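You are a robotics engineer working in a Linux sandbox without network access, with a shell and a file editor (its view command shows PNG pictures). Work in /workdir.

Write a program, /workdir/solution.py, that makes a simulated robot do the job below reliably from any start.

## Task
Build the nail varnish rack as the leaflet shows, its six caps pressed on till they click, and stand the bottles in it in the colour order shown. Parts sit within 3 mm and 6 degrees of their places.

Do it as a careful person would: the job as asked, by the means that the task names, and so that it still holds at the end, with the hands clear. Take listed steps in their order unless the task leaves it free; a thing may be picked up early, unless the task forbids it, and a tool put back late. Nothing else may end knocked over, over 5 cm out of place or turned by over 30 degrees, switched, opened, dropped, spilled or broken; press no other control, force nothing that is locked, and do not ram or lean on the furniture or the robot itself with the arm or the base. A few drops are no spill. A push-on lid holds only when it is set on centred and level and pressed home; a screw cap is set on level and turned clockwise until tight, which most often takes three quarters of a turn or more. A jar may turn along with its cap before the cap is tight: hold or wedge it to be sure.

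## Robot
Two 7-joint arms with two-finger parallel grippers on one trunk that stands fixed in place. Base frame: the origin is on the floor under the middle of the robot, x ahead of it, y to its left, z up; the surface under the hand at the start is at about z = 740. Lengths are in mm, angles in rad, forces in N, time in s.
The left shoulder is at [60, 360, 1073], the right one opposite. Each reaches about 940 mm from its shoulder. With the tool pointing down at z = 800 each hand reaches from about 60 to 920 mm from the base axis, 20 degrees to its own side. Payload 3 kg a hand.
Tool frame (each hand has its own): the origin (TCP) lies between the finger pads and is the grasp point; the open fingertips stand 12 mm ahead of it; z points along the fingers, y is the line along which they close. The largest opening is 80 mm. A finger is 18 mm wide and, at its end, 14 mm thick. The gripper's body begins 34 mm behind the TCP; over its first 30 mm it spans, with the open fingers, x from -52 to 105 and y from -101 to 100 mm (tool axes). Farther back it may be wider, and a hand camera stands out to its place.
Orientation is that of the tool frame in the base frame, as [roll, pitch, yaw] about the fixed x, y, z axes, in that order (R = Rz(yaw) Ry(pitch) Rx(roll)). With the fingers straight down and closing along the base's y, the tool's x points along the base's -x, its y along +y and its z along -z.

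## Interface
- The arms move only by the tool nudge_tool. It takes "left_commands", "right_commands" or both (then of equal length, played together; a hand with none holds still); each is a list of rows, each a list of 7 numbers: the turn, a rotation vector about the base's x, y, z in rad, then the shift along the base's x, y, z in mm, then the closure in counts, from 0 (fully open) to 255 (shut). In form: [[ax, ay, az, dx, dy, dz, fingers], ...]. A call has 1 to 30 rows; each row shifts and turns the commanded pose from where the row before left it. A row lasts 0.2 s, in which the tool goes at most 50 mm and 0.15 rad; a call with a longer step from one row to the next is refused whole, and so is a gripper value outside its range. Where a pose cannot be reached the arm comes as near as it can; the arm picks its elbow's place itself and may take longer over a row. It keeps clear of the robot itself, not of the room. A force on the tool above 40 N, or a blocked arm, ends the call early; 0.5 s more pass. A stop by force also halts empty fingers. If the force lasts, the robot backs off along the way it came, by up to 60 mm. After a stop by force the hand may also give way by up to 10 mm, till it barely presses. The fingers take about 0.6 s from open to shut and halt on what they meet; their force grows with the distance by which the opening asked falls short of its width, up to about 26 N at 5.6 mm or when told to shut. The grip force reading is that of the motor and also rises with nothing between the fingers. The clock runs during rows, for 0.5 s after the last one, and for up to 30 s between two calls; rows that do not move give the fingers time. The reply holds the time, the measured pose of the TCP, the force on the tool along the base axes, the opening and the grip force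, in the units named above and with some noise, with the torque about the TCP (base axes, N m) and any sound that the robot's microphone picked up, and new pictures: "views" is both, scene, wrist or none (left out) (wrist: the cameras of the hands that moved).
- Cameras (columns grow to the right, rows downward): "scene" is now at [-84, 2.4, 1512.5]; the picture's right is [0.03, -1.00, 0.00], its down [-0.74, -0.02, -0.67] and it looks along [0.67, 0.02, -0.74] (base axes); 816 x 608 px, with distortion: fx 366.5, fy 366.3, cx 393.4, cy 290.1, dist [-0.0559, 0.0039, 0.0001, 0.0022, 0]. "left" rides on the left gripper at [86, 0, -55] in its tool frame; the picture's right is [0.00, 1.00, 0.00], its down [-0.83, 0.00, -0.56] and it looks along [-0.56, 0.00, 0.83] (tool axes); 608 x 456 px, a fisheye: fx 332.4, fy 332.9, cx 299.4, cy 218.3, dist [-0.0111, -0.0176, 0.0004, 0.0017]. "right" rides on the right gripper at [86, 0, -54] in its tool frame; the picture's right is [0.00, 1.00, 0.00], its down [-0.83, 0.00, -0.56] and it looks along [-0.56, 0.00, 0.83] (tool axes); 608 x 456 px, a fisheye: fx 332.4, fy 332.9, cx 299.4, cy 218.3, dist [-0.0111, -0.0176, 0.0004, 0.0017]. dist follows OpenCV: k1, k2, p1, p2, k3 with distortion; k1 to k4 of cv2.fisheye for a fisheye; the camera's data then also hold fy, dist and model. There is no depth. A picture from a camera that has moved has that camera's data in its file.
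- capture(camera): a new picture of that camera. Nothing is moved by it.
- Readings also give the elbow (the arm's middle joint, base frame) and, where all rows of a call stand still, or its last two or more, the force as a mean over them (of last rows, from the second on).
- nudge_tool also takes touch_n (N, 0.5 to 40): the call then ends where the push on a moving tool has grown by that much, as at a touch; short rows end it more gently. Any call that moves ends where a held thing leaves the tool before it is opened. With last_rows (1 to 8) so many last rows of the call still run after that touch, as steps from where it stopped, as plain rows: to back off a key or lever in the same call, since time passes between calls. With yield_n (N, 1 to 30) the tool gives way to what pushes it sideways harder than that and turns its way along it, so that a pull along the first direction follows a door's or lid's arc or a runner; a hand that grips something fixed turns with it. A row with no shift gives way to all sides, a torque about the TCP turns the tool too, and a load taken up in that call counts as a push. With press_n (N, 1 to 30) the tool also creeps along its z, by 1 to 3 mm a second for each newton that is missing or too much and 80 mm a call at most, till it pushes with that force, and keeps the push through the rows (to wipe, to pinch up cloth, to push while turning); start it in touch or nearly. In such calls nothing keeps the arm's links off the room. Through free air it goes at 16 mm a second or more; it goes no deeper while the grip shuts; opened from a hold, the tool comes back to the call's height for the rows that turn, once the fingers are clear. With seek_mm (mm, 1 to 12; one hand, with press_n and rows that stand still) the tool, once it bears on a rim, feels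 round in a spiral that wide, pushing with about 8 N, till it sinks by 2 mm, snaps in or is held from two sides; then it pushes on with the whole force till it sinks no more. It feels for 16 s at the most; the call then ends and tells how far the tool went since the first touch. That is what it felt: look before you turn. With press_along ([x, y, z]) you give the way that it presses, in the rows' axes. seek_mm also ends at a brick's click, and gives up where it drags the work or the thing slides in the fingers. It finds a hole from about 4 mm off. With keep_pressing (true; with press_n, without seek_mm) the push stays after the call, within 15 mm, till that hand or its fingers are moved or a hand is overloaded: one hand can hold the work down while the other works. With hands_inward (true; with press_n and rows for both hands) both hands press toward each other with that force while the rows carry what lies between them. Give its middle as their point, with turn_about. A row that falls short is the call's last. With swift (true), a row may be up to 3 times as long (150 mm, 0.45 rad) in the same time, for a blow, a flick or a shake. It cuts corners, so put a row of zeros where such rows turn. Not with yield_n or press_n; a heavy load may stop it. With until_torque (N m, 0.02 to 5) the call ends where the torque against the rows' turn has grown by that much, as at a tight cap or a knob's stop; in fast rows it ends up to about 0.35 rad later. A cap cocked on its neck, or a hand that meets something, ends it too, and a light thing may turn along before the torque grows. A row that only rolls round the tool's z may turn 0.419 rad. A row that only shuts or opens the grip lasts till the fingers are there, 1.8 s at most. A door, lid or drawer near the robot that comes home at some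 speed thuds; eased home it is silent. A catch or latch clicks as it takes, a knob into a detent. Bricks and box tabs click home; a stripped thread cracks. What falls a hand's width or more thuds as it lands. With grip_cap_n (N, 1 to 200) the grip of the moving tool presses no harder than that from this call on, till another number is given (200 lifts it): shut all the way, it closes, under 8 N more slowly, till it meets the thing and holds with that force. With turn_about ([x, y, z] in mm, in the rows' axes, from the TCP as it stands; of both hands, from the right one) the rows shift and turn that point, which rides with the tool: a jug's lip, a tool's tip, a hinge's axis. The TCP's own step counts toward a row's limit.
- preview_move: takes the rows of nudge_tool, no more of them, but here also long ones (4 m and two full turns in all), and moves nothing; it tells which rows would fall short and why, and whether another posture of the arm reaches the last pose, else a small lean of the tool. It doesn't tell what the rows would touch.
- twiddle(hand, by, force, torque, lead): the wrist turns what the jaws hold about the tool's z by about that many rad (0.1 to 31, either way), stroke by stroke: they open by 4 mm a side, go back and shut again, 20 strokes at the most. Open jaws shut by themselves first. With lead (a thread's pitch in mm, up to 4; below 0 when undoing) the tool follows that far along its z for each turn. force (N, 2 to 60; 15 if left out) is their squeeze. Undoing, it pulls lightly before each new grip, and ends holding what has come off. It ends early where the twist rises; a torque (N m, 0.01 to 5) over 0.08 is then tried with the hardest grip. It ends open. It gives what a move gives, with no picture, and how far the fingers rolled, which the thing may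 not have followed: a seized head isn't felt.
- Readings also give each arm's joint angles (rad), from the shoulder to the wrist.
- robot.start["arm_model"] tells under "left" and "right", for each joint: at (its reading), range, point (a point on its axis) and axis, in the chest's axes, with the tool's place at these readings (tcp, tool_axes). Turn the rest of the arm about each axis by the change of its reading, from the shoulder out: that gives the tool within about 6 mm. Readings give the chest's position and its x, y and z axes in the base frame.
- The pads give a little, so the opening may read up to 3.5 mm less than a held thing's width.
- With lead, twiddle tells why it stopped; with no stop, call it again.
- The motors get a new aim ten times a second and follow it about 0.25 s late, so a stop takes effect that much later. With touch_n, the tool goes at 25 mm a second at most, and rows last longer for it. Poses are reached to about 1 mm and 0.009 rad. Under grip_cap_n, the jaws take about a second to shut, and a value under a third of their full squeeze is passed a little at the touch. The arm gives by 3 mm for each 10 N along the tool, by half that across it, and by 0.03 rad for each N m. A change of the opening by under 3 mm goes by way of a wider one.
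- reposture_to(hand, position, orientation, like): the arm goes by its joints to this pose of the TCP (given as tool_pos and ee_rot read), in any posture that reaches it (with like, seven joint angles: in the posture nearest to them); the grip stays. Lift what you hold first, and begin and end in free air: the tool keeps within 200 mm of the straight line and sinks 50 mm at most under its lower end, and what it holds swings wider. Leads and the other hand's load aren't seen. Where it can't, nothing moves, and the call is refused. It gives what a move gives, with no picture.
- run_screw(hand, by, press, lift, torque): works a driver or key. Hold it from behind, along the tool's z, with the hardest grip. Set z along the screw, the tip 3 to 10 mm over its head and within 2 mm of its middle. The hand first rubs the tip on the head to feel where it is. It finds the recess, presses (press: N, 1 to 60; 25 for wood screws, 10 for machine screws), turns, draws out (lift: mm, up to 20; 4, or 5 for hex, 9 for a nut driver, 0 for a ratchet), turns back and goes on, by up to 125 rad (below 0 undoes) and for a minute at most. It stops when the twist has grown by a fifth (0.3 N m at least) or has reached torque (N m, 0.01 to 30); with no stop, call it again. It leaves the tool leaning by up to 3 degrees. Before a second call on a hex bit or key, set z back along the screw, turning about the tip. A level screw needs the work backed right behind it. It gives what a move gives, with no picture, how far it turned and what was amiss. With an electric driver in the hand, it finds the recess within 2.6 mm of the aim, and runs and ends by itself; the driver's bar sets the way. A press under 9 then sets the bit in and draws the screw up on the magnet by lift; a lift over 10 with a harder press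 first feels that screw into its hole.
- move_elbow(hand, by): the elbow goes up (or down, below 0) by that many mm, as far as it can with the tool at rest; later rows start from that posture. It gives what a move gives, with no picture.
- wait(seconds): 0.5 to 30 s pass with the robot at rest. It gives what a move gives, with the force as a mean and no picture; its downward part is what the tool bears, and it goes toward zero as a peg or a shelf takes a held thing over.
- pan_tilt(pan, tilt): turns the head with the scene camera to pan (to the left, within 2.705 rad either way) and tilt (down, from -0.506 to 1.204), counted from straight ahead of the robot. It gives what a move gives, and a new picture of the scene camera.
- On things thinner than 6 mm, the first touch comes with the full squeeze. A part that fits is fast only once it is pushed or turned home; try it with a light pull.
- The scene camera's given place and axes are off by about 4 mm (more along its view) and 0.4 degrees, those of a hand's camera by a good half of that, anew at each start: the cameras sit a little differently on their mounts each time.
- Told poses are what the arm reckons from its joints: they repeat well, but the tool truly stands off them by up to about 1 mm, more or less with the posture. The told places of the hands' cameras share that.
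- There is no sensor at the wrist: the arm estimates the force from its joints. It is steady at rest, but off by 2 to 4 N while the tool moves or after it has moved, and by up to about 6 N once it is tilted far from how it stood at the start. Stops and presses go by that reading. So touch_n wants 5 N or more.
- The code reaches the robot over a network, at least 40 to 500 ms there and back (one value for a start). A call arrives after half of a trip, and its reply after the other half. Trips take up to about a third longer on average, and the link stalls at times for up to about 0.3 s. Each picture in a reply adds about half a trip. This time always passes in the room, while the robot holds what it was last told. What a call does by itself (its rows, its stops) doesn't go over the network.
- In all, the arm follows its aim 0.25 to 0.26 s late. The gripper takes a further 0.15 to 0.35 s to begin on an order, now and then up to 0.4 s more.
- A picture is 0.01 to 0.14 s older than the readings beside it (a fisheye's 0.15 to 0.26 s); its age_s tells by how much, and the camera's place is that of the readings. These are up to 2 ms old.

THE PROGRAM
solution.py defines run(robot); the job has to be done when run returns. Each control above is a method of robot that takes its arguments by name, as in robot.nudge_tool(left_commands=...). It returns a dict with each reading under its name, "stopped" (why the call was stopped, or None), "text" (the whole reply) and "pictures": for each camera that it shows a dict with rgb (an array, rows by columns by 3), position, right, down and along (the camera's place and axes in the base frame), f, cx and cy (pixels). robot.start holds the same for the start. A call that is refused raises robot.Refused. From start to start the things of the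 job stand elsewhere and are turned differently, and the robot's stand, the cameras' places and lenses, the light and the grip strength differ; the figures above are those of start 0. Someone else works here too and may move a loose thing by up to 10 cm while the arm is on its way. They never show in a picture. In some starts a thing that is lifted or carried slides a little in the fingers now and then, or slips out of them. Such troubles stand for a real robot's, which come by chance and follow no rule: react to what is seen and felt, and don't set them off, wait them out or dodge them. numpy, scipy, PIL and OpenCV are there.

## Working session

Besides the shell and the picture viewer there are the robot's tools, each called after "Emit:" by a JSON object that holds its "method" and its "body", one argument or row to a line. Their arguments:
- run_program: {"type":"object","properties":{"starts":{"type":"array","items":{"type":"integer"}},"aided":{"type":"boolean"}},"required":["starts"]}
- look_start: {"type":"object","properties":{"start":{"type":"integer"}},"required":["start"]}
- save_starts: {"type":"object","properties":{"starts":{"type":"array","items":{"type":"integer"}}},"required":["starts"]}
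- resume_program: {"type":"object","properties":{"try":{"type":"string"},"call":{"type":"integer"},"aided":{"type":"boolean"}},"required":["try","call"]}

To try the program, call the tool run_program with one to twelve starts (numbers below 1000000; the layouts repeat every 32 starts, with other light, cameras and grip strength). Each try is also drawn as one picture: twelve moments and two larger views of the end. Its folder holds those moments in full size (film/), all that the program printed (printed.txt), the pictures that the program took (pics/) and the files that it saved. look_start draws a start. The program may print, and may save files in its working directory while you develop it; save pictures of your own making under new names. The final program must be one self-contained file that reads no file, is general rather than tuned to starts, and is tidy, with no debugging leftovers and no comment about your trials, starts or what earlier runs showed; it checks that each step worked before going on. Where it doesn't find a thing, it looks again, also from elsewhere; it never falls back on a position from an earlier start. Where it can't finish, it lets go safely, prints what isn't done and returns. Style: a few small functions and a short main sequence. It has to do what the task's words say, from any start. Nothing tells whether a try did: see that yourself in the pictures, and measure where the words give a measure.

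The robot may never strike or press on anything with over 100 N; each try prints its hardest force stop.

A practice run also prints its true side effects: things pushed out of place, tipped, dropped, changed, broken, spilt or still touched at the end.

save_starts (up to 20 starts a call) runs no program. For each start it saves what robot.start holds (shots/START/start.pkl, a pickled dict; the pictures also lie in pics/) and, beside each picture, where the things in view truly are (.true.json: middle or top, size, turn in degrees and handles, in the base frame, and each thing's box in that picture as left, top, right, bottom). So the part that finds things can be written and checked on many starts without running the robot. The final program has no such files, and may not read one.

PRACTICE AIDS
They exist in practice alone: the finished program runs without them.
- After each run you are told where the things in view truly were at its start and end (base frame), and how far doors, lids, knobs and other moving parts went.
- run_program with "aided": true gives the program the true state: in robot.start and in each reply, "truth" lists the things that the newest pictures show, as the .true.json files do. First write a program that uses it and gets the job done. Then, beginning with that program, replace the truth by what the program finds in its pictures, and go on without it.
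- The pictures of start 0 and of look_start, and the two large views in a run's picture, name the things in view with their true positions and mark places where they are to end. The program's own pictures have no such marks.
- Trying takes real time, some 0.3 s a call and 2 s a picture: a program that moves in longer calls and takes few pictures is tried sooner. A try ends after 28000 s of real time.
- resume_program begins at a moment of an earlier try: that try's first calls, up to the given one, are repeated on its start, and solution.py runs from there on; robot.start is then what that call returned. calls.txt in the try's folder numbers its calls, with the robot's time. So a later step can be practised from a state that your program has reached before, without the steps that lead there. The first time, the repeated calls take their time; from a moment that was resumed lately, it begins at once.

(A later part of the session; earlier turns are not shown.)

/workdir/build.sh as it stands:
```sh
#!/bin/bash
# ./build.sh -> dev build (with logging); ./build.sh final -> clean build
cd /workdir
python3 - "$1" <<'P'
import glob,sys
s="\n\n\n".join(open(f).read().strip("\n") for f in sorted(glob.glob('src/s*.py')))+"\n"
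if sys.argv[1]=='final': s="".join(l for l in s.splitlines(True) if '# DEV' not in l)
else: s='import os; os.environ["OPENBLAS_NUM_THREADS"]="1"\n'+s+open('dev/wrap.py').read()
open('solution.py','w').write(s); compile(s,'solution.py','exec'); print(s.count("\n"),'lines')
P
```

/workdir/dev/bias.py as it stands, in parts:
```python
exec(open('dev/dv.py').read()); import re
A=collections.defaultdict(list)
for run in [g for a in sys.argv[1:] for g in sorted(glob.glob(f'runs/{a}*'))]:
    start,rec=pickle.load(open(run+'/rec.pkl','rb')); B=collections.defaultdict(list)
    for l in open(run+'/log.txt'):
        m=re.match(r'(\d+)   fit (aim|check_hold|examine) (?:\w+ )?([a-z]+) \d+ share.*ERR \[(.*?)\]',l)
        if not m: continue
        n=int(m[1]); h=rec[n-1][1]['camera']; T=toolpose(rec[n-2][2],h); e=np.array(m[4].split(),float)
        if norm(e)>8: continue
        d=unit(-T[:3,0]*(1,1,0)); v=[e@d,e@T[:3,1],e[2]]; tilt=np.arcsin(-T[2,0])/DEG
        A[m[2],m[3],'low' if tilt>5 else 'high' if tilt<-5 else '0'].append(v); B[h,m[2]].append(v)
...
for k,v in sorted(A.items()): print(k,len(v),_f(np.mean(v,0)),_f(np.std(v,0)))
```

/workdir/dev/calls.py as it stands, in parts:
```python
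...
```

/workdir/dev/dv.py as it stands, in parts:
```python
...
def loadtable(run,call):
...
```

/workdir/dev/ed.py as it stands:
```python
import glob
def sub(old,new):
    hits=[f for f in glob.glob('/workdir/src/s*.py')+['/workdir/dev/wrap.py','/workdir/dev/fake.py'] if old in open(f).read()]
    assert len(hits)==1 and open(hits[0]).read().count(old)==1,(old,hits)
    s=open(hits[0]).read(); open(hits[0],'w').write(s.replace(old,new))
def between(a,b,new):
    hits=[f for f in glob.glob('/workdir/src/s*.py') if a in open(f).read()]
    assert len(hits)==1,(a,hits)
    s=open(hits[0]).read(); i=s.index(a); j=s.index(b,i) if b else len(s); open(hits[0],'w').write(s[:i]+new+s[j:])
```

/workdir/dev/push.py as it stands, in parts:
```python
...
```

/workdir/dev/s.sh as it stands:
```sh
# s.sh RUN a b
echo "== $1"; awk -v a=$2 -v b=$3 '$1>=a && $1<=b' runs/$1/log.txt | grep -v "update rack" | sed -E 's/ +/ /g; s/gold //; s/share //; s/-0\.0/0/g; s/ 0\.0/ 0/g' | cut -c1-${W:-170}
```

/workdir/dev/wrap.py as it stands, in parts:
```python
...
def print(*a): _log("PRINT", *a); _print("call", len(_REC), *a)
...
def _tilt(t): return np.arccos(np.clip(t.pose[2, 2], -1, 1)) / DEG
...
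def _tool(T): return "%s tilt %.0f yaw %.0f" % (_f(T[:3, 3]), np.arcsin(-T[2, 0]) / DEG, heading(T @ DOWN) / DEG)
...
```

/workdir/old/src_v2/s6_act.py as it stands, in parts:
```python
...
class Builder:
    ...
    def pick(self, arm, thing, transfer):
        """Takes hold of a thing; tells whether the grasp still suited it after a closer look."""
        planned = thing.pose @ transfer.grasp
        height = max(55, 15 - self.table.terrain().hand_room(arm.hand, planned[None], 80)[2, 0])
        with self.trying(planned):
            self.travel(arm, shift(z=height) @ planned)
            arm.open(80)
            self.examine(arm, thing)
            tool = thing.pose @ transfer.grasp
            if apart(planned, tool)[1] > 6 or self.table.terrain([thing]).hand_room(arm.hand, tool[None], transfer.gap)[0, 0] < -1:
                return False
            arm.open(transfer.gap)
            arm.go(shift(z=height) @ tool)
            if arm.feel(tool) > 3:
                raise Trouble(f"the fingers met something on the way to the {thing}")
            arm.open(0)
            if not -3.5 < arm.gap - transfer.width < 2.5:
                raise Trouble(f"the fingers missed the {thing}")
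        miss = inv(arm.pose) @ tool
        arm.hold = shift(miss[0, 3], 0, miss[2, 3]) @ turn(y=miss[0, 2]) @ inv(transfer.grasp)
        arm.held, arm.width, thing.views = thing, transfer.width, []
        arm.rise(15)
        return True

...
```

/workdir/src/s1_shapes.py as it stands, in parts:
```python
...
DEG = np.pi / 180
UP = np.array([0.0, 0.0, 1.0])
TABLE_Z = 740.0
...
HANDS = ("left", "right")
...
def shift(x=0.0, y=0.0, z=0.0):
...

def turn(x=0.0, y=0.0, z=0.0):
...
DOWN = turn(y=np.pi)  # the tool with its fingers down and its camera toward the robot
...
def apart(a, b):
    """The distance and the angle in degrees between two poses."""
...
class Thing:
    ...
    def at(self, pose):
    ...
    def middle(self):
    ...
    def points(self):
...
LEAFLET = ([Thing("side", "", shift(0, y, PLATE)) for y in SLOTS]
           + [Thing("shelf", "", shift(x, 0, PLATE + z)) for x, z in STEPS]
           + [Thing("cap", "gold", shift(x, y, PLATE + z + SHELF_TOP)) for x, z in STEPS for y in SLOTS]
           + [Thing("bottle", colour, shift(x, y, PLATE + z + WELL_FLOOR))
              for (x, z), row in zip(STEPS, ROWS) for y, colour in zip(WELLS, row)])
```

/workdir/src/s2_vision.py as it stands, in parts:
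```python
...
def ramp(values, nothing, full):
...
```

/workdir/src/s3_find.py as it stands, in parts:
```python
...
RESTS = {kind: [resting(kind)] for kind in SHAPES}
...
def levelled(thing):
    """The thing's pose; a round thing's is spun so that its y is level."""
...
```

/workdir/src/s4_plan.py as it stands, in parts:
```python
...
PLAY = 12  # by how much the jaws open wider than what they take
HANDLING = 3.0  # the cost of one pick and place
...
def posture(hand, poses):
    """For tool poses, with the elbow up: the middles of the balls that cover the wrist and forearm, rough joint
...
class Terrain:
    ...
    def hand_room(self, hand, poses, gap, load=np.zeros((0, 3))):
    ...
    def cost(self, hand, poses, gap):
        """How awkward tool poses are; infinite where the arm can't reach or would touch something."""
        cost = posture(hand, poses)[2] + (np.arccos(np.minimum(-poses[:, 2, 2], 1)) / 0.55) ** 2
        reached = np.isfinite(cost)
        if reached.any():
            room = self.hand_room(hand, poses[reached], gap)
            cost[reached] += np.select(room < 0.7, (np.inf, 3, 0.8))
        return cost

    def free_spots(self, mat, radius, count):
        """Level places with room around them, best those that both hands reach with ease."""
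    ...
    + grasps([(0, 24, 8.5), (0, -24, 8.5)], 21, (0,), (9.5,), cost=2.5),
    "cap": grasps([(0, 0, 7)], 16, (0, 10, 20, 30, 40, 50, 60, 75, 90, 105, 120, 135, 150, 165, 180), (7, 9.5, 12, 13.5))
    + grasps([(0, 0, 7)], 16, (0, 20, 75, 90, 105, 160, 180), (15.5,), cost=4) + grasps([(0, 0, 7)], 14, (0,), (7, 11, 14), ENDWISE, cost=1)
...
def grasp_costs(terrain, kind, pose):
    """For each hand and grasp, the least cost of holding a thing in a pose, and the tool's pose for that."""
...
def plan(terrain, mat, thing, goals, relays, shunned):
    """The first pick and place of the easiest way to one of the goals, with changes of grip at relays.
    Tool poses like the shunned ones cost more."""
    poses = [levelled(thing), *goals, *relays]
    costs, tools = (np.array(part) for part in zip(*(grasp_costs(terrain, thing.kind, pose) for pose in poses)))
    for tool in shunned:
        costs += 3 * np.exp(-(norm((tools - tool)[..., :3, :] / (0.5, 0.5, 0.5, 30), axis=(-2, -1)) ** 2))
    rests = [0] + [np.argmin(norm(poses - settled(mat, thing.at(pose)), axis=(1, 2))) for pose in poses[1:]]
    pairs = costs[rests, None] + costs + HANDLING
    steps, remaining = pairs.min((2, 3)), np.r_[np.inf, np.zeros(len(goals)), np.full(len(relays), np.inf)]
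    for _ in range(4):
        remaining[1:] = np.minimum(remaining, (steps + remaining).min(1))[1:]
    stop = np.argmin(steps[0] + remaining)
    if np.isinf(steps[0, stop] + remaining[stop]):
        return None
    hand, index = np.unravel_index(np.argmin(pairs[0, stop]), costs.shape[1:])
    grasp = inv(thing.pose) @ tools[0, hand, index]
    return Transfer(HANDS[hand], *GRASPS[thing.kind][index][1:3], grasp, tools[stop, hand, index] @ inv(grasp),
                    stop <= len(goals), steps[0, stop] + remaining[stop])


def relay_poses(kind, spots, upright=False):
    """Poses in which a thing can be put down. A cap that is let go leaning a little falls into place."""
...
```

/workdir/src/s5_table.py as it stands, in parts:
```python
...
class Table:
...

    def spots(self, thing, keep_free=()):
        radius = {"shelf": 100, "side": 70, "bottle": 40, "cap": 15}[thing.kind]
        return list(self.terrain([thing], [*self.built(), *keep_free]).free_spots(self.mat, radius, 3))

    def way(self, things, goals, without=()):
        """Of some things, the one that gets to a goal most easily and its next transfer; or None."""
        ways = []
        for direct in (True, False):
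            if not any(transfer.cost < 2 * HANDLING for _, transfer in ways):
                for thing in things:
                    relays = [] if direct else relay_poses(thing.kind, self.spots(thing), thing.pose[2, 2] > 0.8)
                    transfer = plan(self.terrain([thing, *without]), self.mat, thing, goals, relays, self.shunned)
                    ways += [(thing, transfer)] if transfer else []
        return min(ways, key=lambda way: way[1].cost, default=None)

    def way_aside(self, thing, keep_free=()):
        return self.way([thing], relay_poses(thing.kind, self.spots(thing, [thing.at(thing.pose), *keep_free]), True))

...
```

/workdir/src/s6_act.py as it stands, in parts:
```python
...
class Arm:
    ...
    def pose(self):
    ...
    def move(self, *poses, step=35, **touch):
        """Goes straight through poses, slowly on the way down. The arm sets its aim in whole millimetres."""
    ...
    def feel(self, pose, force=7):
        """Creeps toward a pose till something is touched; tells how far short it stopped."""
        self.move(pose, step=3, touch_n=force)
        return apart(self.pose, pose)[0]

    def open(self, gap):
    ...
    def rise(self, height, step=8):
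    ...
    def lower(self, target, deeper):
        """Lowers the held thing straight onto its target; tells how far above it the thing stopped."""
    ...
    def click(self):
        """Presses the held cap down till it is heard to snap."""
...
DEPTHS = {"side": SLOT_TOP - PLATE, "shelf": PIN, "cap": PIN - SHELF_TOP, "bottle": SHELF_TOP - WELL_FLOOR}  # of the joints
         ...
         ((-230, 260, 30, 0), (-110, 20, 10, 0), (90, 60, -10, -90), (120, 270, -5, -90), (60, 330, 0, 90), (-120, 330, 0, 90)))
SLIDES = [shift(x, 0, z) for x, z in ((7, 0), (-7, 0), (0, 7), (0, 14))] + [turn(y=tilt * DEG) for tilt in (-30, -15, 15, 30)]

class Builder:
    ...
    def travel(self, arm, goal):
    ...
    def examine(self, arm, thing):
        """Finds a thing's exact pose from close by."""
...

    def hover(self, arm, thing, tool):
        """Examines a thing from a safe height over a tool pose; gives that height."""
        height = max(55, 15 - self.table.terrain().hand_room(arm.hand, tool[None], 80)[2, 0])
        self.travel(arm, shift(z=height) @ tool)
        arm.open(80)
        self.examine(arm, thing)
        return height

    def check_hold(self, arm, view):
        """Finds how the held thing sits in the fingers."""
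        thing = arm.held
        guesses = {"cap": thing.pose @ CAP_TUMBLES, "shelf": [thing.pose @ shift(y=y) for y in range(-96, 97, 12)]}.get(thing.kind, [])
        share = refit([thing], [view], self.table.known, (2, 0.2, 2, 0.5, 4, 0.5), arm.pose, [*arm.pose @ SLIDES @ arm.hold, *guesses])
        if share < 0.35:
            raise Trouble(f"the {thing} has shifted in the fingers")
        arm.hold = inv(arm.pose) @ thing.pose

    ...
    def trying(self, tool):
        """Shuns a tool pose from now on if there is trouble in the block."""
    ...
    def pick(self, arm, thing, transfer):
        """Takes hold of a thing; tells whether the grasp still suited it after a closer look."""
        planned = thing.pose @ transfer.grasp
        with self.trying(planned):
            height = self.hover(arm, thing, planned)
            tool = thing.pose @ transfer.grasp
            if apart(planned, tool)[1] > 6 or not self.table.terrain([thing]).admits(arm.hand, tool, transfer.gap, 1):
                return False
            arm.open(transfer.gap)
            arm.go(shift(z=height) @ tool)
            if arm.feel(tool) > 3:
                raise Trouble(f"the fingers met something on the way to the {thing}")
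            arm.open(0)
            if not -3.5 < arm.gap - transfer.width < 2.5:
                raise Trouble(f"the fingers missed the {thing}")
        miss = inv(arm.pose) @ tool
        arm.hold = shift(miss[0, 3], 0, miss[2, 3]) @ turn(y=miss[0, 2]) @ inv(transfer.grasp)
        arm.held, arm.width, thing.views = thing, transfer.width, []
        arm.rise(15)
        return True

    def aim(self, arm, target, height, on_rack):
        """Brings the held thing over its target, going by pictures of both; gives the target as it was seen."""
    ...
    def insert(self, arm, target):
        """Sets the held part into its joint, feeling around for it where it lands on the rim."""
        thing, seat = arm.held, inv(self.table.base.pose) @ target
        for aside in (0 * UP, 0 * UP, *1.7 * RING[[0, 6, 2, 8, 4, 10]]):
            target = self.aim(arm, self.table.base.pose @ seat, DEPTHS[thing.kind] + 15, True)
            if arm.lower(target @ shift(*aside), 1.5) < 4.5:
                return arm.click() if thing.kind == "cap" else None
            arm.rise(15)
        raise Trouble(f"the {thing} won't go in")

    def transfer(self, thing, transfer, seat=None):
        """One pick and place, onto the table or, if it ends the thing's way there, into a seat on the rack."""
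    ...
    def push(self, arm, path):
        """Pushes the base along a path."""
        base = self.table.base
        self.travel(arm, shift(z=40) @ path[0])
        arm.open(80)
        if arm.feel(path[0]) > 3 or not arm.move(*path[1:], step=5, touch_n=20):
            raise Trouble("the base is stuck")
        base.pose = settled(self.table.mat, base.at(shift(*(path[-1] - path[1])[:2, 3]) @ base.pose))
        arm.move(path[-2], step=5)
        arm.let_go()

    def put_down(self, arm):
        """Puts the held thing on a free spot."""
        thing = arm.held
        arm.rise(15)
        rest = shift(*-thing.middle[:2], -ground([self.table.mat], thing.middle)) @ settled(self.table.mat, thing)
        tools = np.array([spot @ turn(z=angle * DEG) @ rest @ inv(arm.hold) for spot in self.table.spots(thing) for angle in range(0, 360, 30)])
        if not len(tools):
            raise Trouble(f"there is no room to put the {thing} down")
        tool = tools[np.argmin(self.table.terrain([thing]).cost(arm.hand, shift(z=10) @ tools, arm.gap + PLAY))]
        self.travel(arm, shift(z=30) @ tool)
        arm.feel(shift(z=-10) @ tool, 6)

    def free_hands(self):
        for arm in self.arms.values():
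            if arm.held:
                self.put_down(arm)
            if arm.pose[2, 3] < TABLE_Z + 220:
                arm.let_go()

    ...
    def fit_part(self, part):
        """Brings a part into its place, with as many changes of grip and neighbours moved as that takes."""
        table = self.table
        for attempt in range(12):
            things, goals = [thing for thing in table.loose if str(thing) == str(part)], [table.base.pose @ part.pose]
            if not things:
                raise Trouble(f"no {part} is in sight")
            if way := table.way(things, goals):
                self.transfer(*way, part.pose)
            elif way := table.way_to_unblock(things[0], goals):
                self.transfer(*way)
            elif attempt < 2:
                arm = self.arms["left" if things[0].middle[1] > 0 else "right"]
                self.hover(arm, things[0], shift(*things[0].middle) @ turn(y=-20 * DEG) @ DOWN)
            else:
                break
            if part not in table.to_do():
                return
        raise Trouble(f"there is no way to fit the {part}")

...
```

```bash
cd /workdir && cat > /tmp/e.py <<'E'
exec(open('dev/ed.py').read())
sub('''    def spots(self, thing, keep_free=()):''','''    def spots(self, thing, count, keep_free=()):''')
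sub('''.free_spots(self.mat, radius, 3))''','''.free_spots(self.mat, radius, count))''')
between('''        for direct in (True, False):''','''                    transfer = plan(''','''        for spots, good_enough in ((0, 0), (3, 2 * HANDLING), (9, 5 * HANDLING)):
            if not any(transfer.cost < good_enough for _, transfer in ways):
                for thing in things:
                    relays = relay_poses(thing.kind, self.spots(thing, spots), thing.pose[2, 2] > 0.8)
''')
sub('''self.spots(thing, [thing.at(thing.pose), *keep_free]), True))''','''self.spots(thing, 4, [thing.at(thing.pose), *keep_free]), True))''')
sub('''    poses = [levelled(thing), *goals, *relays]
''','''    poses = [levelled(thing), *goals, *relays]
    if np.isinf(grasp_costs(terrain, thing.kind, poses[0])[0]).all():
        return None
''')
sub('''        """Creeps toward a pose till something is touched; tells how far short it stopped."""
        self.move(pose, step=3, touch_n=force)
        return apart(self.pose, pose)[0]''','''        """Creeps down to a pose till something is touched; tells how far above it the tool stopped."""
        self.move(pose, step=3, touch_n=force)
        return self.pose[2, 3] - pose[2, 3]''')
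sub("(7, 9.5, 12, 13.5))","(8.5, 10.5, 12, 13.5))")
sub('''        """How awkward tool poses are; infinite where the arm can't reach or would touch something."""
        cost = posture(hand, poses)[2] + (np.arccos(np.minimum(-poses[:, 2, 2], 1)) / 0.55) ** 2
''','''        """How awkward tool poses are, and how poor the camera's view from low down; infinite where the arm can't
        reach or would touch something."""
        cost = posture(hand, poses)[2] + (np.arccos(np.minimum(-poses[:, 2, 2], 1)) / 0.55) ** 2 + ramp(poses[:, 2, 0], -0.1, -0.6)
''')
sub("step=5, touch_n=20)","step=4, touch_n=30)")
between('''        """Sets the held part into its joint, feeling''','''                return arm.click()''','''        """Sets the held part into its joint. Where it lands on the rim, it is tried nearby, above all along the
        camera's line of sight."""
        thing, seat = arm.held, inv(self.table.base.pose) @ target
        for aside in ((0, 0), (0, 0), (1.8, 0), (-1.8, 0), (3.5, 0), (0, 1.6), (0, -1.6), (-3.5, 0)):
            target = self.aim(arm, self.table.base.pose @ seat, DEPTHS[thing.kind] + 15, True)
            if arm.lower(shift(*arm.pose[:2, :2] @ aside) @ target, 1.5) < 4.5:
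''')
between('''    def put_down(self, arm):''','''    def free_hands(self):''','''    def put_down(self, arm):
        """Lowers the held thing onto a free spot, as level as the hand can hold it there; failing that, where it is."""
        table, thing = self.table, arm.held
        turned = [thing.at(attitude @ arm.hold) for attitude in ATTITUDES]
        lifts = np.array([shift(*-held.middle[:2], 10 - held.points[:, 2].min()) for held in turned])
        leans = np.array([min(norm((rest - held.pose)[2, :3]) for rest in RESTS[thing.kind]) for held in turned])
        tools = np.reshape([spot @ lifts @ ATTITUDES for spot in table.spots(thing, 5)], (-1, 4, 4))
        costs = table.terrain([thing]).cost(arm.hand, tools, arm.gap + PLAY) + np.resize(20 * leans, len(tools))
        arm.rise(15)
        if np.isfinite(costs).any():
            self.travel(arm, shift(z=20) @ tools[np.argmin(costs)])
        arm.feel(shift(z=TABLE_Z - 10 - thing.points[:, 2].min()) @ arm.pose, 6)

''')
sub('''                arm = self.arms["left" if things[0].middle[1] > 0 else "right"]
                self.hover(arm, things[0], shift(*things[0].middle) @ turn(y=-20 * DEG) @ DOWN)
''','''                self.inspect(things[0])
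''')
between('''    def hover(self''','''    def check_hold(''','''    def inspect(self, thing):
        """Examines a thing from wherever that is easiest."""
        tools, terrain = shift(*thing.middle + 70 * UP) @ ATTITUDES, self.table.terrain()
        hand, costs = min(((hand, terrain.cost(hand, tools, 80)) for hand in HANDS), key=lambda pair: pair[1].min())
        if np.isfinite(costs).any():
            self.travel(self.arms[hand], tools[np.argmin(costs)])
            self.examine(self.arms[hand], thing)

''')
sub('''        with self.trying(planned):
            height = self.hover(arm, thing, planned)
''','''        height = max(55, 15 - self.table.terrain().hand_room(arm.hand, planned[None], 80)[2, 0])
        with self.trying(planned):
            self.travel(arm, shift(z=height) @ planned)
            arm.open(80)
            self.examine(arm, thing)
''')
sub('''            self.examine(self.arms[hand], thing)
''','''            self.arms[hand].open(80)
            self.examine(self.arms[hand], thing)
''')
sub('''SLIDES = [''','''ATTITUDES = np.array([turn(z=yaw * DEG) @ DOWN @ turn(y=tilt * DEG) for yaw in range(0, 360, 30) for tilt in range(-45, 46, 3)])
SLIDES = [''')
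E
python3 /tmp/e.py && ./build.sh && cat > /tmp/t1.py <<'E'
exec(open('dev/dv.py').read())
t=loadtable('014_start125',576); b=[x for x in t.loose if x.colour=='orange'][0]; t0=time.time()
w=t.way([b],[t.base.pose@LEAFLET[12].pose]); print(w[1].hand,w[1].cost,_tool(w[1].target@w[1].grasp),time.time()-t0)
# put_down dry run
t=loadtable('014_start117',365); cap=min([x for x in t.loose if x.kind=='cap'],key=lambda x:norm(x.middle[:2]-(560,102)))
class A: hand='right'; gap=15; held=cap; pose=shift(761,143,890)@turn(z=35*DEG)@turn(y=-50*DEG)@DOWN; hold=inv(pose)@shift(767,147,875)@turn(y=6*DEG); rise=lambda s,h:0; feel=lambda s,p,f:print('feel',_tool(p))
cap.pose=A.pose@A.hold
B=Builder.__new__(Builder); B.table=t; B.travel=lambda a,p:print('travel',_tool(p),_tilt(cap.at(p@A.hold))); t0=time.time(); B.put_down(A()); print(time.time()-t0)
E
python3 /tmp/t1.py; python3 dev/fake.py 014_start125 576 | cut -c1-160
```

```text
1492 lines
right 24.69731635962389 [546.0 -354.7 760.2] tilt -40 yaw 90 5.323209524154663
travel [627.4 -236.1 794.3] tilt 39 yaw 90 16.27825066445975
feel [761.0 143.0 745.8] tilt 50 yaw 35
0.5094106197357178
The rack is built and filled.
real 29 cpu 26
0 transfer orange bottle right relay cost 24.7 w30 [859.9 -9.3 760.5] tilt -40 yaw -175 -> [546.0 -354.7 760.2] tilt -40 yaw 90
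21 transfer orange bottle right relay cost 15.7 w30 [546.0 -359.7 756.8] tilt -15 yaw -90 -> [395.7 -400.0 756.8] tilt -15 yaw -0
40 transfer orange bottle right SEAT cost 12.0 w17 [450.6 -400.0 759.3] tilt -50 yaw 0 -> [387.7 21.7 851.8] tilt 40 yaw -171
89 transfer teal bottle right relay cost 15.3 w18 [442.5 -245.4 754.4] tilt -0 yaw 4 -> [479.6 -253.6 754.8] tilt 0 yaw 135
104 transfer teal bottle right SEAT cost 12.2 w17 [492.1 -266.1 761.3] tilt -50 yaw -45 -> [397.0 -23.2 882.3] tilt 40 yaw -171 377.79999999999666
```

```bash
cd /workdir && ./build.sh && cp -r src old/src_v3
```

```text
1492 lines
```

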